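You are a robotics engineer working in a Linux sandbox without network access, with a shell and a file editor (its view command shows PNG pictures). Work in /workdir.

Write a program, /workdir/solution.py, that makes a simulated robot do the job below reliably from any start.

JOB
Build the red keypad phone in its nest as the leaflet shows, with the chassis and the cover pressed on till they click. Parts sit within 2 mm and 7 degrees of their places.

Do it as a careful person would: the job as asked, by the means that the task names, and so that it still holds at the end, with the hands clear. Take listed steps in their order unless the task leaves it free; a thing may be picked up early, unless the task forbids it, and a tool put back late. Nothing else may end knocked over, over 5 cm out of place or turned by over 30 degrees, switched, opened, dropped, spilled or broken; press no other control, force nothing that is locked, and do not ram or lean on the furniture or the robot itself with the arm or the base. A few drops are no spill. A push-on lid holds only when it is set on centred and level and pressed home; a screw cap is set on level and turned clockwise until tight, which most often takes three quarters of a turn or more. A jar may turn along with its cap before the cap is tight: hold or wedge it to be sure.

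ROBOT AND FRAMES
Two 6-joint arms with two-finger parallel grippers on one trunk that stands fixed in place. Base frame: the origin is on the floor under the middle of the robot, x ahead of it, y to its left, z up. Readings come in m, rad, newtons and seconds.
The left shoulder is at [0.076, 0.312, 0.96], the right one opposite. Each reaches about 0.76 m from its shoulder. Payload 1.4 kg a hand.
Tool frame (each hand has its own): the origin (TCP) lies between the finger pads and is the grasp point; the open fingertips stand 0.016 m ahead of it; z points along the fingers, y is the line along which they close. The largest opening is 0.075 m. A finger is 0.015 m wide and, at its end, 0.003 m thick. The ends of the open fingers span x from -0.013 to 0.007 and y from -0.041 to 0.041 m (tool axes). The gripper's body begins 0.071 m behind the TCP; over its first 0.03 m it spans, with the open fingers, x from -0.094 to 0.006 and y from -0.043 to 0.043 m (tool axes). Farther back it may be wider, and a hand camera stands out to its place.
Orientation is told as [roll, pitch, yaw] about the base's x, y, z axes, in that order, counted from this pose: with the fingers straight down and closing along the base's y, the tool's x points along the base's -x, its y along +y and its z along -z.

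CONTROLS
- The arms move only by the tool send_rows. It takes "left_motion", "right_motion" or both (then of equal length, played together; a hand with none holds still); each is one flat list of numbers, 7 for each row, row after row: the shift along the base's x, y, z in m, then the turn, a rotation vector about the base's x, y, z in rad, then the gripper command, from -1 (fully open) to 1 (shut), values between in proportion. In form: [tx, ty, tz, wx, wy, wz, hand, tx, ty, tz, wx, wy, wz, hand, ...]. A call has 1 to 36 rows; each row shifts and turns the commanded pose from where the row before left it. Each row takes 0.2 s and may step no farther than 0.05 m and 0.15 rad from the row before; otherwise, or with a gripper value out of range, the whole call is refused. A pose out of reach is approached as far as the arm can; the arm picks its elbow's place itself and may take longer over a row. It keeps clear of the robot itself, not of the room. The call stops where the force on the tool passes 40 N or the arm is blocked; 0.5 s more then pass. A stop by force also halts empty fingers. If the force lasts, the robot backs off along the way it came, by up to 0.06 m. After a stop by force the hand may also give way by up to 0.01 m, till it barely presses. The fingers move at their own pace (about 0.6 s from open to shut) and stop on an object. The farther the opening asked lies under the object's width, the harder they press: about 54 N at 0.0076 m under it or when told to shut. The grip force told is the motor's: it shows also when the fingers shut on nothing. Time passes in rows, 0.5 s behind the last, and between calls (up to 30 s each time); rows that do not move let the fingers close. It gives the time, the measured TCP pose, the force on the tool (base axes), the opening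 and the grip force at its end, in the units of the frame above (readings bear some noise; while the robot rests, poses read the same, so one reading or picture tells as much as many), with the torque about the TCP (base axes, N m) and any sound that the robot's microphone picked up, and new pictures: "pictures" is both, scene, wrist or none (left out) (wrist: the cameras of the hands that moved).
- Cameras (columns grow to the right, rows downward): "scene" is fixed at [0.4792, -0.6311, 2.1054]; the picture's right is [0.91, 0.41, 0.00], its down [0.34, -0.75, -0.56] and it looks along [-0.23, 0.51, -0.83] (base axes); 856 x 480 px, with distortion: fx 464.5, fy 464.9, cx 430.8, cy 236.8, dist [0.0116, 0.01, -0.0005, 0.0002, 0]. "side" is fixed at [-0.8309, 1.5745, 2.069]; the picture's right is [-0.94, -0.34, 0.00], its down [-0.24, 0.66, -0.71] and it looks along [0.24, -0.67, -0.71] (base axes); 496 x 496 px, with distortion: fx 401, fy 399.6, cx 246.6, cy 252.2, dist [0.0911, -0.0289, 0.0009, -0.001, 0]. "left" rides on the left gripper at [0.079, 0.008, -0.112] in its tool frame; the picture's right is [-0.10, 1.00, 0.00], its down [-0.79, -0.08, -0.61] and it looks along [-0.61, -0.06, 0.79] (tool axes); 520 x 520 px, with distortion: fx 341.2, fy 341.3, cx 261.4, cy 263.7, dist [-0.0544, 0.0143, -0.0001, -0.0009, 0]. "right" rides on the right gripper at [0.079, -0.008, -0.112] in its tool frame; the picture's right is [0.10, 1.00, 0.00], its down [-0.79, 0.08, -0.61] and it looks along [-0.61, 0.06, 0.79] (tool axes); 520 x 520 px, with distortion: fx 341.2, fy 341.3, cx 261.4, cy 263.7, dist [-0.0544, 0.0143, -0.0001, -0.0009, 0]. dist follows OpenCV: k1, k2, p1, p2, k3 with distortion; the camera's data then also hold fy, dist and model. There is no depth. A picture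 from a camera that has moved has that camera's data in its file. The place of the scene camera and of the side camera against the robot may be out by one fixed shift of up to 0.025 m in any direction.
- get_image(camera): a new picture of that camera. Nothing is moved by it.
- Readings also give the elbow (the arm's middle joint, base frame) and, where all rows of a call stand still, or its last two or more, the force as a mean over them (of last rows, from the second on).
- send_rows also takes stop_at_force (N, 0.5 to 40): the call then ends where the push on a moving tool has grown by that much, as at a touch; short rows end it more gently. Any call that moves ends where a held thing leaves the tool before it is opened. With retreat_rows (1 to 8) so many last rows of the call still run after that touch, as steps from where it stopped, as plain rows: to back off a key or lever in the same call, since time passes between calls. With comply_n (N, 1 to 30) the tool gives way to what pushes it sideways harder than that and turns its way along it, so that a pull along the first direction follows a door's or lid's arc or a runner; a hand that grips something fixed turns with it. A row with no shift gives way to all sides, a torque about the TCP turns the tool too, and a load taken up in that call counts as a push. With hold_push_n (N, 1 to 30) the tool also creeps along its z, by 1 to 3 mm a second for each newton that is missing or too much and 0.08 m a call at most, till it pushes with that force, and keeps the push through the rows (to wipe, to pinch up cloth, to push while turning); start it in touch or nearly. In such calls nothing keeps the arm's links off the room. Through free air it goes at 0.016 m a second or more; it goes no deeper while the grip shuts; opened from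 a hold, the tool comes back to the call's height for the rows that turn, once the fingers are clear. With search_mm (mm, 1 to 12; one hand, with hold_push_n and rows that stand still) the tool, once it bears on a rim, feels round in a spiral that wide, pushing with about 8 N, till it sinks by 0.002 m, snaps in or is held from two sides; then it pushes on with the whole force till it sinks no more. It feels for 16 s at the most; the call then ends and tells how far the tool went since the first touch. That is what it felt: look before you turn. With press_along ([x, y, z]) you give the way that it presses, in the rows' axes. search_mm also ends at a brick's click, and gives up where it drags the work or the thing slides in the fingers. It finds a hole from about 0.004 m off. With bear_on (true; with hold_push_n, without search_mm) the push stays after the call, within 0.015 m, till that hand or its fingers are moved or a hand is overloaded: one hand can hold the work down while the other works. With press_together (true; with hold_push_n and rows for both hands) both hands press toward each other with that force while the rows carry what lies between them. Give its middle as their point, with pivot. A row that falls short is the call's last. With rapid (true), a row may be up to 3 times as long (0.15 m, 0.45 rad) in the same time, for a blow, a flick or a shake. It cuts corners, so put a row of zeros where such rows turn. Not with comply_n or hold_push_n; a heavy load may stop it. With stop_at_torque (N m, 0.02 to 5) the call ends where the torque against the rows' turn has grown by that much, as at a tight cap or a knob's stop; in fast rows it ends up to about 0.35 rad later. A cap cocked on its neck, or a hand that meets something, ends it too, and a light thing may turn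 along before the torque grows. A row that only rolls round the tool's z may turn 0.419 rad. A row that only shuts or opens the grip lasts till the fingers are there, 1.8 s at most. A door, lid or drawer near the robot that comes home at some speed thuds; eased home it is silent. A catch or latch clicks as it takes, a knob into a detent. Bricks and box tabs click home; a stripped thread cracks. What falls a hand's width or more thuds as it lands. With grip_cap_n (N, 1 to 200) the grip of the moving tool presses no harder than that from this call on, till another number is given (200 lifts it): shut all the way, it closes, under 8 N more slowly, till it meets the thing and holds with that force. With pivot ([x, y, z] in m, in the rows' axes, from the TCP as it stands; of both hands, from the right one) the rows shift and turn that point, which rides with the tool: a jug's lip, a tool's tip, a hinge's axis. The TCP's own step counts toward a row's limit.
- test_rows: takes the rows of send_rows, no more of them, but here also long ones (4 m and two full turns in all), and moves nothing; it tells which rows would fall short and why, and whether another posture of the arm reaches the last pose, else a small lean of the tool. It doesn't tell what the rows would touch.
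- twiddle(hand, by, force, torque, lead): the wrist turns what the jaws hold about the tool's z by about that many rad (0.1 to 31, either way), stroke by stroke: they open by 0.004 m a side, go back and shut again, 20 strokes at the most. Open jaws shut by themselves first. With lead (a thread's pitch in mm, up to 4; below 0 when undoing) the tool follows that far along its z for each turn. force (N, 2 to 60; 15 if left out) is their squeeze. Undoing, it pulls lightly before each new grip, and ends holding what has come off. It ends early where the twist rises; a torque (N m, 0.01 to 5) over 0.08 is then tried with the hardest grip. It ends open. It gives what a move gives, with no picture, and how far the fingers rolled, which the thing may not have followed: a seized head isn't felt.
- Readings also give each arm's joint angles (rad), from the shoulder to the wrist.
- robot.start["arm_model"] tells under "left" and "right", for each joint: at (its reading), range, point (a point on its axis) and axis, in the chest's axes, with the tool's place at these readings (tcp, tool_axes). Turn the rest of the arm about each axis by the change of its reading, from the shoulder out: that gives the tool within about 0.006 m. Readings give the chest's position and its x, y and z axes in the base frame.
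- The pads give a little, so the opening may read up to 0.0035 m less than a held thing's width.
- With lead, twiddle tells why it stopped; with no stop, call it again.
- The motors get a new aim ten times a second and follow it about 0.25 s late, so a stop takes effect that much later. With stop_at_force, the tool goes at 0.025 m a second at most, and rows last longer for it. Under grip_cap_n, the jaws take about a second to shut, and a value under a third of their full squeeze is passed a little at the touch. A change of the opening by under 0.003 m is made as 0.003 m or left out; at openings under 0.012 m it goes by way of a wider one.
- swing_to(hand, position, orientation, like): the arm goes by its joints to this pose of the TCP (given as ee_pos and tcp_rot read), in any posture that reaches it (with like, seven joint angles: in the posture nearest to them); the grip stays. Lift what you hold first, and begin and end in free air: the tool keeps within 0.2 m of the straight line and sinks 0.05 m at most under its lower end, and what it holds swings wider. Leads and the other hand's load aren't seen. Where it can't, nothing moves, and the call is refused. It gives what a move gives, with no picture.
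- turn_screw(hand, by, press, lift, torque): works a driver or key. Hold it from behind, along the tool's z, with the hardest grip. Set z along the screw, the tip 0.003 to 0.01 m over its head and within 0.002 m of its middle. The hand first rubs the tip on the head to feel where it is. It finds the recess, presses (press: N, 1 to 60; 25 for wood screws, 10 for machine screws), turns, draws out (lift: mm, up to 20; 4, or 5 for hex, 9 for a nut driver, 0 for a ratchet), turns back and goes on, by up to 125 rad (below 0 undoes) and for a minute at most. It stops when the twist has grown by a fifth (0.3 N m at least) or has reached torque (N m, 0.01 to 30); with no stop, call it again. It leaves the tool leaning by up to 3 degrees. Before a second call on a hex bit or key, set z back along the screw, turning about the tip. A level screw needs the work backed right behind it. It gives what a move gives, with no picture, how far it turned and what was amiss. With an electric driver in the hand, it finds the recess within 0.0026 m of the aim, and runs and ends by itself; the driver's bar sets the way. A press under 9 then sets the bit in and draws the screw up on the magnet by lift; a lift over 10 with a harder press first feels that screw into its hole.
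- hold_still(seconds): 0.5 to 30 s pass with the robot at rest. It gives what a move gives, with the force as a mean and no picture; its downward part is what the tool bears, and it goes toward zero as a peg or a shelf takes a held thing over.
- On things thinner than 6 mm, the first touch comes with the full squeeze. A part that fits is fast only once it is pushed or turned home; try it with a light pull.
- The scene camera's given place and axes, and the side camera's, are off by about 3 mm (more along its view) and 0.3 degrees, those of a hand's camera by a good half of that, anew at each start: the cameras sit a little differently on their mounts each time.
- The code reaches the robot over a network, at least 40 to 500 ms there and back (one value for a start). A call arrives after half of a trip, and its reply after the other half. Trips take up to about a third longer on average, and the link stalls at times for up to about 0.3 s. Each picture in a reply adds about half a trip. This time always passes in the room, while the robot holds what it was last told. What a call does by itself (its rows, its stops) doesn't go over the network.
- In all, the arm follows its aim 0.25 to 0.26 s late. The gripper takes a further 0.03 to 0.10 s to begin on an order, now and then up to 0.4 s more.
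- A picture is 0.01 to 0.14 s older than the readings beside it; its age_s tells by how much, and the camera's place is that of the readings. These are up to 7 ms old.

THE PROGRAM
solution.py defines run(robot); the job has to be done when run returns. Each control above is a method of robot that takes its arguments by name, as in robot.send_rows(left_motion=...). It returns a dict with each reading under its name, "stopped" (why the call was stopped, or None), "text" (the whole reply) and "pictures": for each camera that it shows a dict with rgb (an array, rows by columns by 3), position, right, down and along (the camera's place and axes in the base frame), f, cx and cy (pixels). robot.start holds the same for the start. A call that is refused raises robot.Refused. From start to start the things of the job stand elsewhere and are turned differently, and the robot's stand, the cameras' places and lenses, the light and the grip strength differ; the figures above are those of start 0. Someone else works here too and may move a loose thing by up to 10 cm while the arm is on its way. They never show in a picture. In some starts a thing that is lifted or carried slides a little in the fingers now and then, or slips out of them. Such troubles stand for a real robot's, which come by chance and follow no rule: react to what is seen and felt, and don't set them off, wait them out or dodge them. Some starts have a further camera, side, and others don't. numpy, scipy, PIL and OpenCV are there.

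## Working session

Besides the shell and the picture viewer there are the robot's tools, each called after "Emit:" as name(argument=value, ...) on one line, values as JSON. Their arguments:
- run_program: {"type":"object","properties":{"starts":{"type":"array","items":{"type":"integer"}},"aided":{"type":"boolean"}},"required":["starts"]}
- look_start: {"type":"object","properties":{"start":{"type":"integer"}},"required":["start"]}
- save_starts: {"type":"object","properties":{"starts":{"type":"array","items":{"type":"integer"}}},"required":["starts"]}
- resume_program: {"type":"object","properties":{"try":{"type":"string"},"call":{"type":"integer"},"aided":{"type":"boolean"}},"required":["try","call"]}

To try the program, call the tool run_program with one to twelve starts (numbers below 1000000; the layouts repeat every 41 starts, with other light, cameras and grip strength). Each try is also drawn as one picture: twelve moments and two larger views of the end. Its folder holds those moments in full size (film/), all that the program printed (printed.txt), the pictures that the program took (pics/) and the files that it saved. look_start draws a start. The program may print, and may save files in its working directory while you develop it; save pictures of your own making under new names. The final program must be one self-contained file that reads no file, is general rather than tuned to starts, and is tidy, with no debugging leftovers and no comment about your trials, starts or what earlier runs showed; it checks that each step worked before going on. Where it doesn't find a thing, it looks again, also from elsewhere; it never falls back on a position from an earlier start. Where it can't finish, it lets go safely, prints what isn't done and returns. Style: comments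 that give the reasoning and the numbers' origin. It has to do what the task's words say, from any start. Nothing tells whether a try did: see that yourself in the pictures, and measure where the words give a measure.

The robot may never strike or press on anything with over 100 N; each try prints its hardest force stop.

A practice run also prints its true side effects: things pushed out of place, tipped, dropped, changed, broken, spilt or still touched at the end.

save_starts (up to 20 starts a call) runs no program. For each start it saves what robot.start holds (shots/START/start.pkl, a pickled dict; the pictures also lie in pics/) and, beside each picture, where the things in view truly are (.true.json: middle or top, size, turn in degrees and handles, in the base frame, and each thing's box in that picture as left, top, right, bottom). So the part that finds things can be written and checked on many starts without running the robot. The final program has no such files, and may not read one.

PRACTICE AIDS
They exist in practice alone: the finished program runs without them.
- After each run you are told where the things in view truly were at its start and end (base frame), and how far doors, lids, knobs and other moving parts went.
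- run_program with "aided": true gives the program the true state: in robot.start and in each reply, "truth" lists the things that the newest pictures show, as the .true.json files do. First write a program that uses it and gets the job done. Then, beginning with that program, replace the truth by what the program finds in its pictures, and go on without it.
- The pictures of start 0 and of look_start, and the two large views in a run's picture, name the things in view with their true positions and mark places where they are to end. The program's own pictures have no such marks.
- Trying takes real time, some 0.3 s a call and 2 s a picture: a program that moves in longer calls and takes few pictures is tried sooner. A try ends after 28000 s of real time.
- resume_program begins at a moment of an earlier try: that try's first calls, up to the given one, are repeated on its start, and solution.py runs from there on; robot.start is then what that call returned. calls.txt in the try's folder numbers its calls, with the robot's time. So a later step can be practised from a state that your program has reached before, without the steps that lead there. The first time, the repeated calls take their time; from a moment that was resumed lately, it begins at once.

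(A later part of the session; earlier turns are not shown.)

```bash
cd /workdir; cat src/25_models.py src/30_vision.py
```

```text
GOLD, SLATE = (215, 170, 70), (60, 60, 60)
SHAPES = {
    'left mat': Shape(slab(190, 300, 0, 3, BLUE, radius=8)), 'right mat': Shape(slab(190, 300, 0, 3, BLUE, radius=8)),
    'nest': Shape(slab(164, 92, 0, 8, (150, 150, 150)), patch(9, 52, 8.8, YELLOW, (-75.5, 0)),
        *[slab(25, 4.8, 8, 11.5, BLACK, (x * 55, y * 30)) for x in (-1, 1) for y in (-1, 1)],
        *[slab(4.8, 16.5, 8, 11.5, BLACK, (x * 65.1, y * 19.6)) for x in (-1, 1) for y in (-1, 1)]),
    'face shell': Shape(slab(124, 54, 0, 4.3, RED, radius=8, wall=1.5), patch(35, 33.4, 1.5, BLACK, (-23, 0), 1), patch(3, 12, 1.5, BLACK, (-53, 0), 1.4),
        *[patch(6.5, 11.6, 1.5, BLACK, (8+8.2*i, y), 1.2) for i in range(5) for y in (-13,0,13)]),
    'main board': Shape(slab(116, 47, 0, 1.6, GREEN), patch(32,30,3.4,STEEL,(-26,0)), patch(18,21,3.4,STEEL,(17,-6.5)), patch(7.5,8.5,3.2,STEEL,(54,0))),
    'display': Shape(slab(42, 40, 0, 5, STEEL), patch(15.7,18,5.6,ORANGE,(13.2,0)), patch(3,14,5.7,BLACK,(7,0))),
    'keypad': Shape(slab(44, 42, 0, 4.7, WHITE), patch(3,24,5.3,GREEN,(-20,0))),
    'earpiece': Shape(slab(10, 18, 0, 4.8, BLACK), patch(8,16,5.8,STEEL)),
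    'microphone': Shape(slab(9, 13, 0, 5, ORANGE), disc(5.6,5.5,STEEL)),
    'chassis': Shape(slab(124, 54, 0, 7, GREY, radius=8), slab(18,28,7,10,SLATE,(-3,0)), slab(17.8,27.8,10,12,STEEL,(-3,0),wall=0.9), patch(16,26,11,SLATE,(-3,0)),
        *[patch(1.7,2.7,11.5,GOLD,(x,y)) for x in(-5.6,-3,-.4) for y in(-4,4)], *[patch(3.2,2.1,7.5,GOLD,(10.2,y)) for y in(-4,0,4)]),
    'battery cover': Shape(slab(124, 54, 0, 8.2, RED, radius=8), disc(6.8,9,WHITE,(-50.6,15.6)), disc(9,9,(80,80,90),(-50.6,-8.1))),
    'small battery': Shape(slab(38, 44, 0, 5.8, BLACK), patch(7.2,40.3,6.4,YELLOW,(-13.5,0))),
    'aerial': Shape(slab(7, 30, 0, 5.7, ORANGE)),
    'loudspeaker': Shape(slab(15, 24, 0, 5.4, (55, 85, 165)), patch(10,19,5.9,SLATE,radius=3.5)),
    'camera': Shape(slab(13, 13, 0, 5, BLACK)),
    'torch lamp': Shape(slab(11, 9, 0, 5.5, WHITE), disc(4.4,6,YELLOW)),
    'vibration motor': Shape(slab(9, 16, 0, 4.1, (140, 105, 35)), patch(5.2,13,4.6,(160,160,155),radius=1)),
    'test card': Shape(slab(15, 25, 0, 0.55, (45,120,115)), patch(15,16.8,0.9,YELLOW,(0,-4.1))),
}
KITS = {'left mat': {'face shell': (0, -108.5), 'main board': (0, -22.5), 'display': (-42, 55.5), 'keypad': (42, 55.5),
                     'earpiece': (-42, 121.5), 'microphone': (42, 121.5)},
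        'right mat': {'small battery': (-56.2, 52), 'aerial': (6, 52), 'loudspeaker': (58.2, 52), 'camera': (-66, 120),
                      'torch lamp': (-22, 120), 'vibration motor': (22, 120), 'test card': (66, 120)}}

# ------------------------------------------------------------------ seeing

class Thing:
    """A rigid thing: its shape, and its place in the frame of its host.

    The host is what carries it (a mat, the nest, the chassis, a hand), or
    None for what lies on the bench. doubt holds the standard deviations of
    that place: three shifts and three turns in the thing's own axes.
    """

    def __init__(self, name, shape, place, doubt, host=None):
        self.name, self.shape = name, shape
        self.put(place, doubt, host)

    def put(self, place, doubt, host=None):
        self.place, self.host = place, host
        self.doubt = np.array(doubt, float) * [MM, MM, MM, DEG, DEG, DEG]

    def chain(self):
        return [self] + (self.host.chain() if self.host else [])

    @property
    def frame(self):
        return self.host.frame @ self.place if self.host else self.place


class View:
    """One picture of a hand's camera; the camera is a Thing riding on the hand."""

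    def __init__(self, picture, camera, opening):
        self.camera, self.opening = camera, opening
        self.rgb = picture['rgb']
        self.size = np.array(self.rgb.shape[1::-1])
        self.focal = np.array([picture['f'], picture.get('fy', picture['f'])])
        self.centre = np.array([picture['cx'], picture['cy']])
        self.dist = np.array(picture.get('dist', np.zeros(5)), float)
        self.smooth = cv2.GaussianBlur(self.rgb.astype(np.float32), (0, 0), 0.6)
        self.free = self.free_of_hand()

    def pixels(self, points):
        """Where points, given in the camera's axes, show in the picture."""
        depth = np.maximum(points[..., 2], 1e-3)
        x, y = np.clip(points[..., 0] / depth, -2, 2), np.clip(points[..., 1] / depth, -2, 2)
        k1, k2, p1, p2, k3 = self.dist
        r2 = x * x + y * y
        gain = 1 + r2 * (k1 + r2 * (k2 + r2 * k3))
        bent = np.stack([x * gain + 2 * p1 * x * y + p2 * (r2 + 2 * x * x),
                         y * gain + p1 * (r2 + 2 * y * y) + 2 * p2 * x * y], -1)
        return bent * self.focal + self.centre

    def project(self, points):
        return self.pixels(apply(inverse(self.camera.frame), points))

    def free_of_hand(self, margin=3):
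        """Mask of the pixels that neither fingers nor gripper body hide."""
        hidden = np.zeros(self.rgb.shape[:2], np.uint8)
        for side in (-1, 1):
            for piece in FINGER_PIECES:
                corners = finger_points(piece, side, self.opening)
                outline = self.pixels(apply(inverse(self.camera.place), corners))
                cv2.fillConvexPoly(hidden, cv2.convexHull(np.round(outline).astype(np.int32)), 1)
        hidden[int(self.centre[1] + BODY_BELOW * self.focal[1]):] = 1
        hidden[[0, -1]] = hidden[:, [0, -1]] = 1
        return cv2.dilate(hidden, np.ones((2 * margin + 1,) * 2, np.uint8)) == 0

    def shows(self, pixels):
        index = np.clip(np.round(pixels), 0, self.size - 1).astype(int)
        return self.free[index[..., 1], index[..., 0]]

    def colours(self, pixels):
        grid = pixels.astype(np.float32)
        return cv2.remap(self.smooth, grid[..., 0], grid[..., 1], cv2.INTER_CUBIC,
                         borderMode=cv2.BORDER_REPLICATE)


def cast(things, origin, rays):
    """Trace rays through the things' blocks: (length, colour, thing index) of the first hits."""
    length = np.where(rays[:, 2] < 0, (BENCH_Z - origin[2]) / np.minimum(rays[:, 2], -1e-6), 1e3)
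    colour = np.tile(np.array(BENCH, float), (len(rays), 1))
    owner = np.full(len(rays), -1)
    for number, thing in enumerate(things):
        shape, back = thing.shape, inverse(thing.frame)
        start = apply(back, origin)
        local = rays @ back[:3, :3].T
        rate = 1 / np.where(np.abs(local) < 1e-9, 1e-9, local)
        a, b = (shape.low.min(0) - start) * rate, (shape.high.max(0) - start) * rate
        near = np.nonzero(np.minimum(a, b).max(1) <= np.maximum(a, b).min(1))[0]
        if not len(near):
            continue
        a, b = (shape.low - start) * rate[near, None], (shape.high - start) * rate[near, None]
        entries = np.minimum(a, b)
        entry, leave = entries.max(2), np.maximum(a, b).min(2)
        on_top = entries[..., 2] == entry
        # How far inside the rounded outline the ray is, on entering and on leaving a block.
        inside = []
        for way in (entry, leave):
            beyond = np.abs(start[:2] + way[..., None] * local[near, None, :2] - shape.middle) - shape.straight
            outside = np.maximum(beyond, 0)
            inside.append(shape.radius - np.hypot(outside[..., 0], outside[..., 1]) - np.minimum(beyond.max(2), 0))
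        hits = (entry <= leave) & (entry > 0) & (np.maximum(*inside) > -1e-7)
        hollow = inside[0] > shape.wall
        on_top = np.where(hollow, inside[1] > 1e-6, on_top)
        entry = np.where(hits, np.where(hollow, leave, entry), np.inf)
        block, rows = entry.argmin(1), np.arange(len(near))
        first = entry[rows, block] < length[near]
        rows, block, near = rows[first], block[first], near[first]
        length[near], owner[near] = entry[rows, block], number
        colour[near] = shape.colour[block] * np.where(on_top[rows, block], 1, SIDE_SHADE)[:, None]
    return length, colour, owner


class Edges:
    """The points of the things' edges that a view should show, with the colour step at each."""

    def __init__(self, view, things, tracked=None):
        self.view, self.things = view, things
        camera = view.camera.frame
        found = []
        for number, thing in enumerate(things):
            if tracked is not None and thing not in tracked:
                continue
            shape, to_camera = thing.shape, inverse(camera) @ thing.frame
            points = apply(to_camera, shape.points)
            pixels = view.pixels(points)
            along = view.pixels(apply(to_camera, shape.points + shape.along * shape.spacing[:, None])) - pixels
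            spacing = np.linalg.norm(along, axis=1) + 1e-9
            # About one point in 3.5 px: closer ones would only repeat each other.
            keep = (points[:, 2] > 0.03) & view.shows(pixels) & (shape.lot < spacing / 3.5)
            normal = along[keep, ::-1] / spacing[keep, None] * [-1, 1]
            found.append((np.full(keep.sum(), number), np.nonzero(keep)[0], points[keep], normal))
        owner, index, points, normal = (np.concatenate(column) for column in zip(*found))
        across = np.array([-2.2, -0.7, 0.7, 2.2])
        rays = np.repeat((points / points[:, 2:])[:, None], 4, 1)
        rays[..., :2] += normal[:, None] * across[:, None] / view.focal
        depth, colour, hit = cast(things, camera[:3, 3], rays.reshape(-1, 3) @ camera[:3, :3].T)
        depth, colour, hit = depth.reshape(-1, 4), colour.reshape(-1, 4, 3), hit.reshape(-1, 4)
        step = colour[:, 2] - colour[:, 1]
        strength = np.linalg.norm(step, axis=1)
        seen = (hit[:, 1:3] == owner[:, None]).any(1) & (depth[:, 1:3].min(1) > points[:, 2] - 1.5 * MM)
        # A second edge right beside this one would pull it off its place.
        beside = np.linalg.norm(colour[:, [0, 3]] - colour[:, [1, 2]], axis=2).max(1)
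        keep = seen & (strength > 45) & (beside < 0.6 * strength)
        self.owner, self.index, self.normal = owner[keep], index[keep], normal[keep]
        self.step = step[keep] / strength[keep, None]
        self.trust = np.minimum(strength[keep] / 120, 1) / (1 + 3 * beside[keep] / strength[keep])
        self.local = np.zeros((len(self.owner), 3))
        for number in np.unique(self.owner):
            mine = self.owner == number
            self.local[mine] = things[number].shape.points[self.index[mine]]
            self.trust[mine] *= things[number].shape.trust[self.index[mine]]

    def in_camera(self):
        points, back = np.zeros_like(self.local), inverse(self.view.camera.frame)
        for number in np.unique(self.owner):
            mine = self.owner == number
            points[mine] = apply(back @ self.things[number].frame, self.local[mine])
        return points

    def search(self, reach):
        """Find each edge in the picture, up to reach pixels to either side."""
        pixels = self.view.pixels(self.in_camera())
        across = np.arange(-reach - 1, reach + 1.01, 0.5)
        line = pixels[:, None] + self.normal[:, None] * across[:, None]
        sideways = (self.normal[:, ::-1] * [1, -1])[:, None]
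        profile = sum(self.view.colours(line + sideways * shift) for shift in (-1, 0, 1)) / 3
        slope = profile[:, 2:] - profile[:, :-2]
        size = np.linalg.norm(slope, axis=2) + 1e-6
        match = (slope * self.step[:, None]).sum(2) / size
        score = size * np.clip(0.3 + match, 0, 1)
        middle = score[:, 1:-1]
        peaks = (middle >= score[:, :-2]) & (middle > score[:, 2:]) & self.view.shows(line[:, 2:-2])
        ranked = np.sqrt(middle) * peaks * np.exp(-0.5 * (across[2:-2] / reach) ** 2)
        best, rows = ranked.argmax(1) + 1, np.arange(len(pixels))
        before, peak, after = score[rows, best - 1], score[rows, best], score[rows, best + 1]
        fine = np.clip(0.25 * (before - after) / np.minimum(before - 2 * peak + after, -1e-6), -0.5, 0.5)
        self.found = pixels + self.normal * (across[best + 1] + fine)[:, None]
        self.weight = self.trust * (ranked.max(1) > 0) * np.clip((peak - 4) / 16, 0, 1)

    def misses(self):
        return ((self.view.pixels(self.in_camera()) - self.found) * self.normal).sum(1)

    def slopes(self, free):
        """How each miss changes with a step of each of the free things."""
        camera, points = self.view.camera, self.in_camera()
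        push = np.c_[self.normal * self.view.focal, np.zeros(len(points))] / points[:, 2:]
        push[:, 2] = -(push[:, :2] * points[:, :2]).sum(1) / points[:, 2]
        columns = []
        for thing in free:
            moved = np.array([thing in other.chain() for other in self.things], float)[self.owner]
            moved -= thing in camera.chain()
            to_thing = inverse(thing.frame) @ camera.frame
            local_push = push @ to_thing[:3, :3].T * moved[:, None]
            columns += [local_push, np.cross(apply(to_thing, points), local_push)]
        return np.hstack(columns)

    def agreement(self, thing=None, within=1.0):
        """(share, number) of the expected edge points that the picture has where they should be."""
        mine = np.ones(len(self.owner), bool) if thing is None else self.owner == self.things.index(thing)
        good = (np.abs(self.misses()) < within) & (self.weight > 0.25 * self.trust) & mine
        return self.trust[good].sum() / max(self.trust[mine].sum(), 1e-6), int(good.sum())


def fit(view, things, free, reaches=(6, 3, 2), priors=None, tracked=None):
    """Move the free things, within their doubt, till the edges lie on those of the picture."""
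    priors = priors or [thing.place for thing in free]
    firmness = np.concatenate([1 / np.maximum(thing.doubt, 1e-7) ** 2 for thing in free])
    for number, reach in enumerate(reaches):
        if number == 0 or reaches[number - 1] > 3:
            edges = Edges(view, things, tracked)
        if len(edges.owner) < 8:
            return None
        edges.search(reach)
        for scale in (reach / 2, reach / 3, reach / 4):
            misses, slopes = edges.misses(), edges.slopes(free)
            # Neighbouring points err together, so each counts as if it were good to a pixel only.
            weight = edges.weight / (1 + (misses / scale) ** 2) ** 2 / max(1, reach / 3) ** 2
            off = np.concatenate([step_between(prior, thing.place) for prior, thing in zip(priors, free)])
            normal = slopes.T @ (slopes * weight[:, None]) + np.diag(firmness)
            steps = -np.linalg.solve(normal, slopes.T @ (weight * misses) + firmness * off)
            for thing, step in zip(free, steps.reshape(-1, 6)):
                thing.place = nudged(thing.place, step)
    edges.spread = np.linalg.inv(normal)
    return edges


def camera_turns(view, things, span, tracked=None, count=3):
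    """The turns of the camera, up to span about each axis, that best lay the edges on the picture."""
    edges = Edges(view, things, tracked)
    if len(edges.owner) < 8:
        return []
    pick = np.argsort(-edges.trust * (1 + np.cos(np.arange(len(edges.trust)) * 2.4)))[:220]
    blurred = cv2.GaussianBlur(view.smooth, (0, 0), 2.5)
    slope = np.dstack([cv2.Sobel(blurred, -1, 1, 0), cv2.Sobel(blurred, -1, 0, 1)]) / 8
    slope *= view.free[..., None] / (np.linalg.norm(slope, axis=2, keepdims=True) + 3)
    wanted = (edges.normal[pick, :, None] * edges.step[pick, None]).reshape(-1, 6).astype(np.float32)
    points = edges.in_camera()[pick].astype(np.float32)
    # 0.8 degrees are 5 px, the width of the blurred edges; a roll moves them half as far.
    tilts, rolls = (np.arange(-round(span / step), round(span / step) + 1) * step
                    for step in (0.8 * DEG, 1.6 * DEG))
    turns = np.stack(np.meshgrid(tilts, tilts, rolls), -1).reshape(-1, 3)
    scores = []
    for batch in np.array_split(turns, len(rolls)):
        index = view.pixels(points @ turn(batch).astype(np.float32))
        index = np.clip(np.round(index), 0, view.size - 1).astype(int)
        scores.append(np.maximum(np.einsum('tpc,pc->tp', slope[index[..., 1], index[..., 0]], wanted), 0).sum(1))
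    scores, best = np.concatenate(scores), []
    while len(best) < count and scores.max() > 0:
        best.append(turns[scores.argmax()])
        scores[np.linalg.norm((turns - best[-1]) * [1, 1, 0.5], axis=1) < 1.7 * DEG] = 0
    return best
```

```bash
cd /workdir; cat tools/dev.py tools/kin.py tools/explib.py tools/fing.py; cat solution.py
```

```text
import pickle,sys,glob,json,time; sys.path.insert(0,'/workdir/tools')
for f in ('10_geom','20_shapes','25_models','30_vision'): exec(compile(open(f'/workdir/src/{f}.py').read(),f,'exec'))
from kin import rpy,Kin
np.set_printoptions(precision=2,suppress=True,linewidth=200)
def camT(p):
    U,_,V=np.linalg.svd(np.c_[p['right'],p['down'],p['along']]); return pose(U@V,p['position'])
def toolT(o,side): return pose(rpy(*o[side+'_tcp_rot']),o[side+'_ee_pos'])
def truths(s):
    T={}
    for f in glob.glob(f'/workdir/shots/{s}/pics/*.true.json'):
        for t in json.load(open(f))['things']: T[t['name']]=t
    return T
def world(s,nest=None):
    T=truths(s%41); W={}
    for m,ref in(('left mat','main board'),('right mat','small battery')):
        a=T[ref]['yaw']*DEG; F=flat_pose(*T[ref]['centre'][:2],BENCH_Z,a)@flat_pose(*(-np.array(KITS[m][ref])*MM),0)
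        W[m]=Thing(m,SHAPES[m],F,[1,1,0,0,0,.5])
        for n,at in KITS[m].items(): W[n]=Thing(n,SHAPES[n],flat_pose(at[0]*MM,at[1]*MM,10*MM),[.3,.3,0,0,0,.3],W[m])
    for n in('chassis','battery cover'):
        t=T[n]; W[n]=Thing(n,SHAPES[n],flat_pose(*t['centre'][:2],t['foot_top_z'][0],t['yaw']*DEG),[1,1,0,0,0,1])
    if nest: W['nest']=Thing('nest',SHAPES['nest'],flat_pose(nest[0],nest[1],BENCH_Z,nest[2]*DEG),[5,5,0,0,0,3])
    return W
_V,_ME=pickle.load(open('/workdir/tools/fing.pkl','rb'))
_M={'left':np.array([[-0.09719, -0.78696, -0.6093, 0.07879], [0.99526, -0.07671, -0.05967, 0.00776], [0.00022, -0.61222, 0.79069, -0.11195], [0.0, 0.0, 0.0, 1.0]]),
 'right':np.array([[0.09792, -0.78703, -0.6091, 0.07898], [0.99519, 0.07762, 0.05969, -0.00755], [0.0003, -0.61201, 0.79085, -0.11305], [0.0, 0.0, 0.0, 1.0]])}
for m in _M.values(): U,_,V=np.linalg.svd(m[:3,:3]); m[:3,:3]=U@V
def mkview(o,side,s):
    hand=Thing('hand',None,toolT(o,side),[8,8,8,5,5,5]); cam=Thing('cam',None,nudged(_M[side],_ME[(s,side)]),[0]*6,hand)
    v=View(o['pictures'][side],cam,o[side+'_opening']); v.hand=hand; v.read=toolT(o,side); v.o=o; v.side=side; return v
def acquire(v,things,span=8*DEG,tracked=None):
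    h=v.hand; p0=h.place; best=None; M=v.camera.place
    for w in camera_turns(v,things,span,tracked):
        h.place=p0@M@pose(turn(w),[0,0,0])@inverse(M)
        e=fit(v,things,[h],(10,7,4,3,2),[p0],tracked)
        if e is not None and (best is None or e.agreement()[1]>best[0]): best=(e.agreement()[1],h.place,e)
    if best is None: h.place=p0; return None
    h.place=best[1]; return best[2]
def draw(v,e,sc=2,crop=None):
    im=cv2.resize(v.rgb[...,::-1],None,fx=sc,fy=sc,interpolation=cv2.INTER_CUBIC)
    m=cv2.resize(v.free.astype('u1'),None,fx=sc,fy=sc,interpolation=cv2.INTER_NEAREST)
    cv2.drawContours(im,cv2.findContours(m,cv2.RETR_LIST,cv2.CHAIN_APPROX_NONE)[0],-1,(255,0,255),1)
    if e is not None:
        u=v.pixels(e.in_camera()); r=e.misses()
        for a,b,w,t in zip(u,r,e.weight,e.trust):
            c=(0,255,0) if abs(b)<1 and w>.25*t else ((0,0,255) if w>.25*t else (255,255,0))
            cv2.circle(im,tuple((((a+.5)*sc-.5)*8).astype(int)),6+sc*2,c,-1,cv2.LINE_AA,3)
    if crop: im=im[crop[1]*sc:crop[3]*sc,crop[0]*sc:crop[2]*sc]
    return np.ascontiguousarray(im[::-1,::-1])
def sheet(name,ims,n):
    ims=list(ims)
    while len(ims)%n: ims.append(ims[0]*0)
    cv2.imwrite('/workdir/view/'+name,np.vstack([np.hstack(ims[i:i+n]) for i in range(0,len(ims),n)]))
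def ortho(v,F,z,xr,yr,res=0.125):
    xs=np.arange(-xr,xr+1e-6,res); ys=np.arange(yr,-yr-1e-6,-res)
    X=np.stack(np.broadcast_arrays(xs[None],ys[:,None],z),-1)*MM
    u=v.project(apply(F,X)).astype('f4')
    return cv2.remap(v.rgb,u[...,0],u[...,1],cv2.INTER_CUBIC),v.shows(u)
def ticks(im,xr,yr,res=0.125,step=10):
    im=np.ascontiguousarray(im[...,::-1])
    for x in range(-int(xr//step)*step,int(xr)+1,step):
        for y in range(-int(yr//step)*step,int(yr)+1,step):
            cv2.drawMarker(im,(int(round((x+xr)/res)),int(round((yr-y)/res))),(255,255,0),cv2.MARKER_CROSS,7)
        cv2.putText(im,str(x),(int((x+xr)/res)-8,12),0,.45,(255,0,255))
    for y in range(-int(yr//step)*step,int(yr)+1,step): cv2.putText(im,str(y),(0,int((yr-y)/res)+4),0,.45,(255,0,255))
    return im
import numpy as np
from scipy.spatial.transform import Rotation as Rot
R0=np.diag([-1.,1,-1])
def rpy(r,p,y): return Rot.from_euler('xyz',[r,p,y]).as_matrix()@R0
def rv(w): return Rot.from_rotvec(w).as_matrix()
class Kin:
    def __init__(s,start,side):
        m=start['arm_model'][side]; idx=[0,1,3,4,5,6]; s.idx=idx
        s.at=np.array(m['at'])[idx]; s.rng=np.array(m['range'])[idx]
        c=np.array(start['chest position'])
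        s.pt=np.array(m['point'])[idx]+c; s.ax=np.array(m['axis'])[idx]; s.ax/=np.linalg.norm(s.ax,axis=1)[:,None]
        s.tcp=np.array(m['tcp'])+c; U,_,V=np.linalg.svd(np.array(m['tool_axes']).T); s.R=U@V
    def fk(s,q,jac=False):
        R=np.eye(3); t=np.zeros(3); A=[];P=[]
        for i in range(6):
            A.append(R@s.ax[i]); P.append(R@s.pt[i]+t)
            Ri=rv(s.ax[i]*(q[i]-s.at[i])); t=R@(s.pt[i]-Ri@s.pt[i])+t; R=R@Ri
        p=R@s.tcp+t
        if not jac: return p,R@s.R
        J=np.array([np.r_[np.cross(a,p-o),a] for a,o in zip(A,P)]).T
        return p,R@s.R,J,np.array(P)
    def ik(s,p,R,q=None):
        q=s.at.copy() if q is None else np.array(q,float)
        for i in range(60):
            pp,RR,J,_=s.fk(q,True)
            e=np.r_[p-pp,Rot.from_matrix(R@RR.T).as_rotvec()]
            if np.abs(e).max()<1e-5: break
            dq=J.T@np.linalg.solve(J@J.T+1e-5*np.eye(6),e)
            q=np.clip(q+dq*min(1,0.4/np.abs(dq).max()),s.rng[:,0],s.rng[:,1])
        return q,np.abs(e).max()<1e-3
import numpy as np, pickle, os
from scipy.spatial.transform import Rotation as Rot
R0=np.diag([-1.,1,-1])
def rpy(r,p,y): return Rot.from_euler('xyz',[r,p,y]).as_matrix()@R0
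def rv(w): return Rot.from_rotvec(w).as_matrix()
def ori(yaw,lean): return rpy(0,-np.radians(lean),np.radians(yaw))
class Kin:
    def __init__(s,start,side):
        m=start['arm_model'][side]; idx=[0,1,3,4,5,6]; s.idx=idx
        s.at=np.array(m['at'])[idx]; s.rng=np.array(m['range'])[idx]
        c=np.array(start['chest position'])
        s.pt=np.array(m['point'])[idx]+c; s.ax=np.array(m['axis'])[idx]; s.ax/=np.linalg.norm(s.ax,axis=1)[:,None]
        s.tcp=np.array(m['tcp'])+c; U,_,V=np.linalg.svd(np.array(m['tool_axes']).T); s.R=U@V
    def fk(s,q,jac=False):
        R=np.eye(3); t=np.zeros(3); A=[];P=[]
        for i in range(6):
            A.append(R@s.ax[i]); P.append(R@s.pt[i]+t)
            Ri=rv(s.ax[i]*(q[i]-s.at[i])); t=R@(s.pt[i]-Ri@s.pt[i])+t; R=R@Ri
        p=R@s.tcp+t
        if not jac: return p,R@s.R
        J=np.array([np.r_[np.cross(a,p-o),a] for a,o in zip(A,P)]).T
        return p,R@s.R,J,np.array(P)
    def ik(s,p,R,q=None):
        q=s.at.copy() if q is None else np.array(q,float)
        for i in range(60):
            pp,RR,J,_=s.fk(q,True)
            e=np.r_[p-pp,Rot.from_matrix(R@RR.T).as_rotvec()]
            if np.abs(e).max()<1e-5: break
            dq=J.T@np.linalg.solve(J@J.T+1e-5*np.eye(6),e)
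            q=np.clip(q+dq*min(1,0.4/np.abs(dq).max()),s.rng[:,0],s.rng[:,1])
        return q,np.abs(e).max()<1e-3
LOG=[]
class Arm:
    def __init__(s,robot,side):
        s.r=robot; s.side=side; s.last=robot.start; s.K=Kin(robot.start,side)
        s.p=np.array(robot.start[side+'_ee_pos']); s.R=rpy(*robot.start[side+'_tcp_rot']); s.g=-1
    def q(s): return np.array(s.last[s.side+'_joint angles'])[s.K.idx]
    def ok(s,p,R):
        q,ok=s.K.ik(np.array(p),R,[0,0.7,1.2,0.8,1.57,0]); return ok and q[2]>0.4
    def go(s,p,R,g=None,pics=None,step=0.03,tag='',rest=1,**kw):
        p=np.array(p,float)
        if not s.ok(p,R): print('skip',tag); return None
        if g is not None: s.g=g
        w=Rot.from_matrix(R@s.R.T).as_rotvec(); d=p-s.p
        n=int(max(1,np.ceil(np.linalg.norm(d)/step),np.ceil(np.linalg.norm(w)/0.12)))
        rows=(list(d/n)+list(w/n)+[s.g])*n+([0]*6+[s.g])*rest
        if pics: kw['pictures']=pics
        o=s.r.send_rows(**{s.side+'_motion':[float(x) for x in rows]},**kw)
        s.p=p; s.R=R; s.last=o
        if 'out of reach' in o['text'] or o['stopped']:
            print('REACH/STOP',tag,o['stopped']); s.p=np.array(o[s.side+'_ee_pos']); s.R=rpy(*o[s.side+'_tcp_rot'])
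        o['tag']=tag; o['side']=s.side; o['cmd']=(p,R); o['g']=s.g; LOG.append(o)
        return o
def truth(o,name): return [t for t in o['truth'] if t['name']==name][0]
# finger silhouette: joint fit of corner points and per-start mount errors
import pickle,sys; sys.path.insert(0,'tools')
from boot import *
from kin import rpy
from scipy.ndimage import map_coordinates
data=[]
def add(o,side,key):
    p=o['pictures'][side]; tool=pose(rpy(*o[side+'_tcp_rot']),o[side+'_ee_pos'])
    data.append(dict(p=p,side=side,key=(key,side),w=o[side+'_opening'],M=inverse(tool)@camT(p),g=cv2.GaussianBlur(p['rgb'].astype('f4').max(2),(0,0),0.6)))
for s in range(43):
    st=pickle.load(open(f'shots/{s}/start.pkl','rb'))
    for side in('left','right'): add(st,side,s)
for o in pickle.load(open('runs/006_start4/log.pkl','rb')):
    if o['tag'].startswith('grip') or (o['pictures'] and o['tag'][:4] in('nest','shel','batt','aeri')): add(o,o['side'],4)
for side in('left','right'):
    Ms=np.array([d['M'] for d in data if d['side']==side]); print(side,'\n',np.round(Ms.mean(0),5).tolist(),Ms.std(0).max())
    Mm=Ms.mean(0); U,_,V=np.linalg.svd(Mm[:3,:3]); Mm[:3,:3]=U@V
    for d in data:
        if d['side']==side: d['M']=Mm
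print(sorted(set(d['w'] for d in data)))
V=np.array([[6.5,0,16],[-4,0,16],[-50,0,-25],[6.5,2.3,16],[6.5,6,-10],[6.5,20,-45]],float)
SEG=[(0,1,.2,.8,5),(1,2,.05,.8,25),(3,4,.08,.9,20),(4,5,.1,.8,15),(0,3,.4,.6,2)]
keys=sorted(set(d['key'] for d in data)); ME={k:np.zeros(6) for k in keys}
def pts(d,V,me):
    T=nudged(d['M'],me); out=[];tan=[];ins=[]
    for sg in(-1,1):
        W=V*MM; W[:,1]=sg*(W[:,1]+d['w']/2)
        for a,b,t0,t1,n in SEG:
            if d['w']<0.02 and a<2 and b<3: continue
            t=np.linspace(t0,t1,n)[:,None]; X=W[a]*(1-t)+W[b]*t
            out.append(X); tan.append(X+(W[b]-W[a])*1e-3); ins.append(np.repeat([[0,sg*(d['w']/2+0.002),-0.01]],n,0))
    f=lambda A:proj(d['p'],T,np.vstack(A))
    u=f(out); t=f(tan)-u; t/=np.linalg.norm(t,axis=1)[:,None]; n=np.c_[-t[:,1],t[:,0]]
    n*=np.sign(((u-f(ins))*n).sum(1))[:,None]
    return u,n
for it,L in enumerate([14,10,8,6,4,3,2,2,2]):
    for d in data:
        u,n=pts(d,V,ME[d['key']]); ts=np.arange(-L,L+.01,.25)
        Q=u[:,None]+n[:,None]*ts[None,:,None]; pr=map_coordinates(d['g'],[Q[...,1],Q[...,0]],order=3,prefilter=False)
        g=np.gradient(pr,axis=1)*4; gg=g*(pr<170)
        k=np.clip(gg.argmax(1),1,len(ts)-2); r=np.arange(len(k)); a,b,c=g[r,k-1],g[r,k],g[r,k+1]
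        off=ts[k]+.25*np.clip(.5*(a-c)/np.minimum(a-2*b+c,-1e-6),-1,1)
        d['m']=u+n*off[:,None]; d['n']=n; d['wt']=(b>15)*1.0
    free=[(0,0),(0,2),(1,0),(2,0),(3,1),(4,1),(4,2),(5,1),(5,0),(3,0),(4,0),(3,2),(1,2)]
    N=len(free)+6*len(keys); H=np.zeros((N,N)); B=np.zeros(N); R=[]
    for d in data:
        me=ME[d['key']]; res=lambda V,me:((pts(d,V,me)[0]-d['m'])*d['n']).sum(1)
        r=res(V,me); J=np.zeros((len(r),N)); k0=len(free)+6*keys.index(d['key'])
        for i,(a,b) in enumerate(free): V2=V.copy(); V2[a,b]+=.01; J[:,i]=(res(V2,me)-r)/.01
        for i in range(6): e=np.zeros(6); e[i]=1e-5; J[:,k0+i]=(res(V,me+e)-r)/1e-5
        w=d['wt']/(1+(r/(L/8+.1))**2)/0.5**2; H+=J.T@(J*w[:,None]); B-=J.T@(w*r); R.append(r[d['wt']>0])
    for i in range(len(free)): H[i,i]+=1/1.**2
    for i,k in enumerate(keys):
        s=np.array([1.5e-3]*3+[.003]*3); j=len(free)+6*i+np.arange(6); H[j,j]+=1/s**2; B[j]-=ME[k]/s**2
    x=np.linalg.solve(H,B)
    for i,(a,b) in enumerate(free): V[a,b]+=x[i]
    for i,k in enumerate(keys): ME[k]=ME[k]+x[len(free)+6*i:][:6]
    print(L,np.median(np.abs(np.concatenate(R))),V.round(2).tolist())
E=np.array(list(ME.values()))*1000; print(E.mean(0),E.std(0),np.abs(E).max(0))
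pickle.dump((V,ME),open('tools/fing.pkl','wb'))
ims=[]
for d in [data[0],data[1]]+[d for d in data if d['w']<0.07 and d['side']=='left'][1:]:
    u,n=pts(d,V,ME[d['key']]); im=cv2.resize(d['p']['rgb'][180:380,110:410,::-1],None,fx=2,fy=2)
    for a in u: cv2.circle(im,tuple(((a-[110,180]+.5)*2).astype(int)),1,(0,255,0),-1)
    ims.append(im)
cv2.imwrite('view/p.png',np.vstack([np.hstack(ims[:3]),np.hstack(ims[3:6])]))
import numpy as np, pickle, os
from scipy.spatial.transform import Rotation as Rot
R0=np.diag([-1.,1,-1])
def rpy(r,p,y): return Rot.from_euler('xyz',[r,p,y]).as_matrix()@R0
def rv(w): return Rot.from_rotvec(w).as_matrix()
def ori(yaw,lean): return rpy(0,-np.radians(lean),np.radians(yaw))
class Kin:
    def __init__(s,start,side):
        m=start['arm_model'][side]; idx=[0,1,3,4,5,6]; s.idx=idx
        s.at=np.array(m['at'])[idx]; s.rng=np.array(m['range'])[idx]
        c=np.array(start['chest position'])
        s.pt=np.array(m['point'])[idx]+c; s.ax=np.array(m['axis'])[idx]; s.ax/=np.linalg.norm(s.ax,axis=1)[:,None]
        s.tcp=np.array(m['tcp'])+c; U,_,V=np.linalg.svd(np.array(m['tool_axes']).T); s.R=U@V
    def fk(s,q,jac=False):
        R=np.eye(3); t=np.zeros(3); A=[];P=[]
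        for i in range(6):
            A.append(R@s.ax[i]); P.append(R@s.pt[i]+t)
            Ri=rv(s.ax[i]*(q[i]-s.at[i])); t=R@(s.pt[i]-Ri@s.pt[i])+t; R=R@Ri
        p=R@s.tcp+t
        if not jac: return p,R@s.R
        J=np.array([np.r_[np.cross(a,p-o),a] for a,o in zip(A,P)]).T
        return p,R@s.R,J,np.array(P)
    def ik(s,p,R,q=None):
        q=s.at.copy() if q is None else np.array(q,float)
        for i in range(60):
            pp,RR,J,_=s.fk(q,True)
            e=np.r_[p-pp,Rot.from_matrix(R@RR.T).as_rotvec()]
            if np.abs(e).max()<1e-5: break
            dq=J.T@np.linalg.solve(J@J.T+1e-5*np.eye(6),e)
            q=np.clip(q+dq*min(1,0.4/np.abs(dq).max()),s.rng[:,0],s.rng[:,1])
        return q,np.abs(e).max()<1e-3
LOG=[]
class Arm:
    def __init__(s,robot,side):
        s.r=robot; s.side=side; s.last=robot.start; s.K=Kin(robot.start,side)
        s.p=np.array(robot.start[side+'_ee_pos']); s.R=rpy(*robot.start[side+'_tcp_rot']); s.g=-1
    def q(s): return np.array(s.last[s.side+'_joint angles'])[s.K.idx]
    def ok(s,p,R):
        q,ok=s.K.ik(np.array(p),R,[0,0.7,1.2,0.8,1.57,0]); return ok and q[2]>0.4
    def go(s,p,R,g=None,pics=None,step=0.03,tag='',rest=1,**kw):
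        p=np.array(p,float)
        if not s.ok(p,R): print('skip',tag); return None
        if g is not None: s.g=g
        w=Rot.from_matrix(R@s.R.T).as_rotvec(); d=p-s.p
        n=int(max(1,np.ceil(np.linalg.norm(d)/step),np.ceil(np.linalg.norm(w)/0.12)))
        rows=(list(d/n)+list(w/n)+[s.g])*n+([0]*6+[s.g])*rest
        if pics: kw['pictures']=pics
        o=s.r.send_rows(**{s.side+'_motion':[float(x) for x in rows]},**kw)
        s.p=p; s.R=R; s.last=o
        if 'out of reach' in o['text'] or o['stopped']:
            print('REACH/STOP',tag,o['stopped']); s.p=np.array(o[s.side+'_ee_pos']); s.R=rpy(*o[s.side+'_tcp_rot'])
        o['tag']=tag; o['side']=s.side; o['cmd']=(p,R); o['g']=s.g; LOG.append(o)
        return o
def truth(o,name): return [t for t in o['truth'] if t['name']==name][0]
def orbit(A,c,tag,yaws,lean=0,h=0.035,back=0.025):
    A.go([A.p[0],A.p[1],max(A.p[2],0.83)],A.R)
    for yaw in yaws:
        a=np.radians(yaw)
        A.go([c[0]+back*np.cos(a),c[1]+back*np.sin(a),c[2]+h],ori(yaw,lean),pics='wrist',tag=f'{tag} {yaw} {lean}')
def run(robot):
    st=robot.start
    L=Arm(robot,'left'); R=Arm(robot,'right')
    T=lambda n: truth(st,n)['centre']
    L.go([0.3,0.25,0.96],ori(-90,35))
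    R.go([0.3,-0.04,0.90],ori(0,0),g=1,rest=4)
    for y,z in((0.03,0.95),(0.02,0.94)): L.go([0.3,y,z],ori(-90,40),pics='wrist',tag='finger side')
    L.go([0.3,0.06,0.95],ori(-90,40))
    R.go([0.3,-0.05,0.90],ori(90,0),g=0.5,rest=4)
    L.go([0.3,0.07,0.95],ori(-90,40),pics='wrist',tag='finger back')
    L.go([0.3,0.3,0.95],ori(0,0))
    R.go([0.3,-0.2,0.9],ori(0,0),g=-1)
    orbit(R,T('battery cover'),'cover',[-90,-45,0,45,90],lean=-10)
    orbit(R,T('chassis'),'chassis',[-90,-45,0,45,90],lean=-10,h=0.025)
    R.go([0.3,-0.4,0.95],ori(0,0),g=-1)
    L.go([0.45,0.1,1.0],ori(0,45),pics='wrist',tag='leaf')
    lf=truth(L.last,'keypad phone leaflet'); print(lf)
    a=np.radians(lf['yaw']+90); c=np.array(lf['centre']); ex=np.array([np.cos(a),np.sin(a),0]); ey=np.array([-np.sin(a),np.cos(a),0])
    for z in (1.0,0.92):
        for y in (0.12,0.04,-0.04):
            p=c+ex*(-0.0965+(z-0.74)*0.42-0.05)+ey*y; p[2]=z
            L.go(p,ori(lf['yaw']+90,45),pics='wrist',tag='leaf')
    L.go([0.35,0.35,0.98],ori(0,20))
    R.go([0.4,-0.2,1.0],ori(0,45))
    for z in (1.0,0.92):
        for y in (-0.04,-0.13):
            p=c+ex*(-0.0965+(z-0.74)*0.42-0.05)+ey*y; p[2]=z
            R.go(p,ori(lf['yaw']+90,45),pics='wrist',tag='leaf')
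    pickle.dump(LOG,open('log.pkl','wb'))
```

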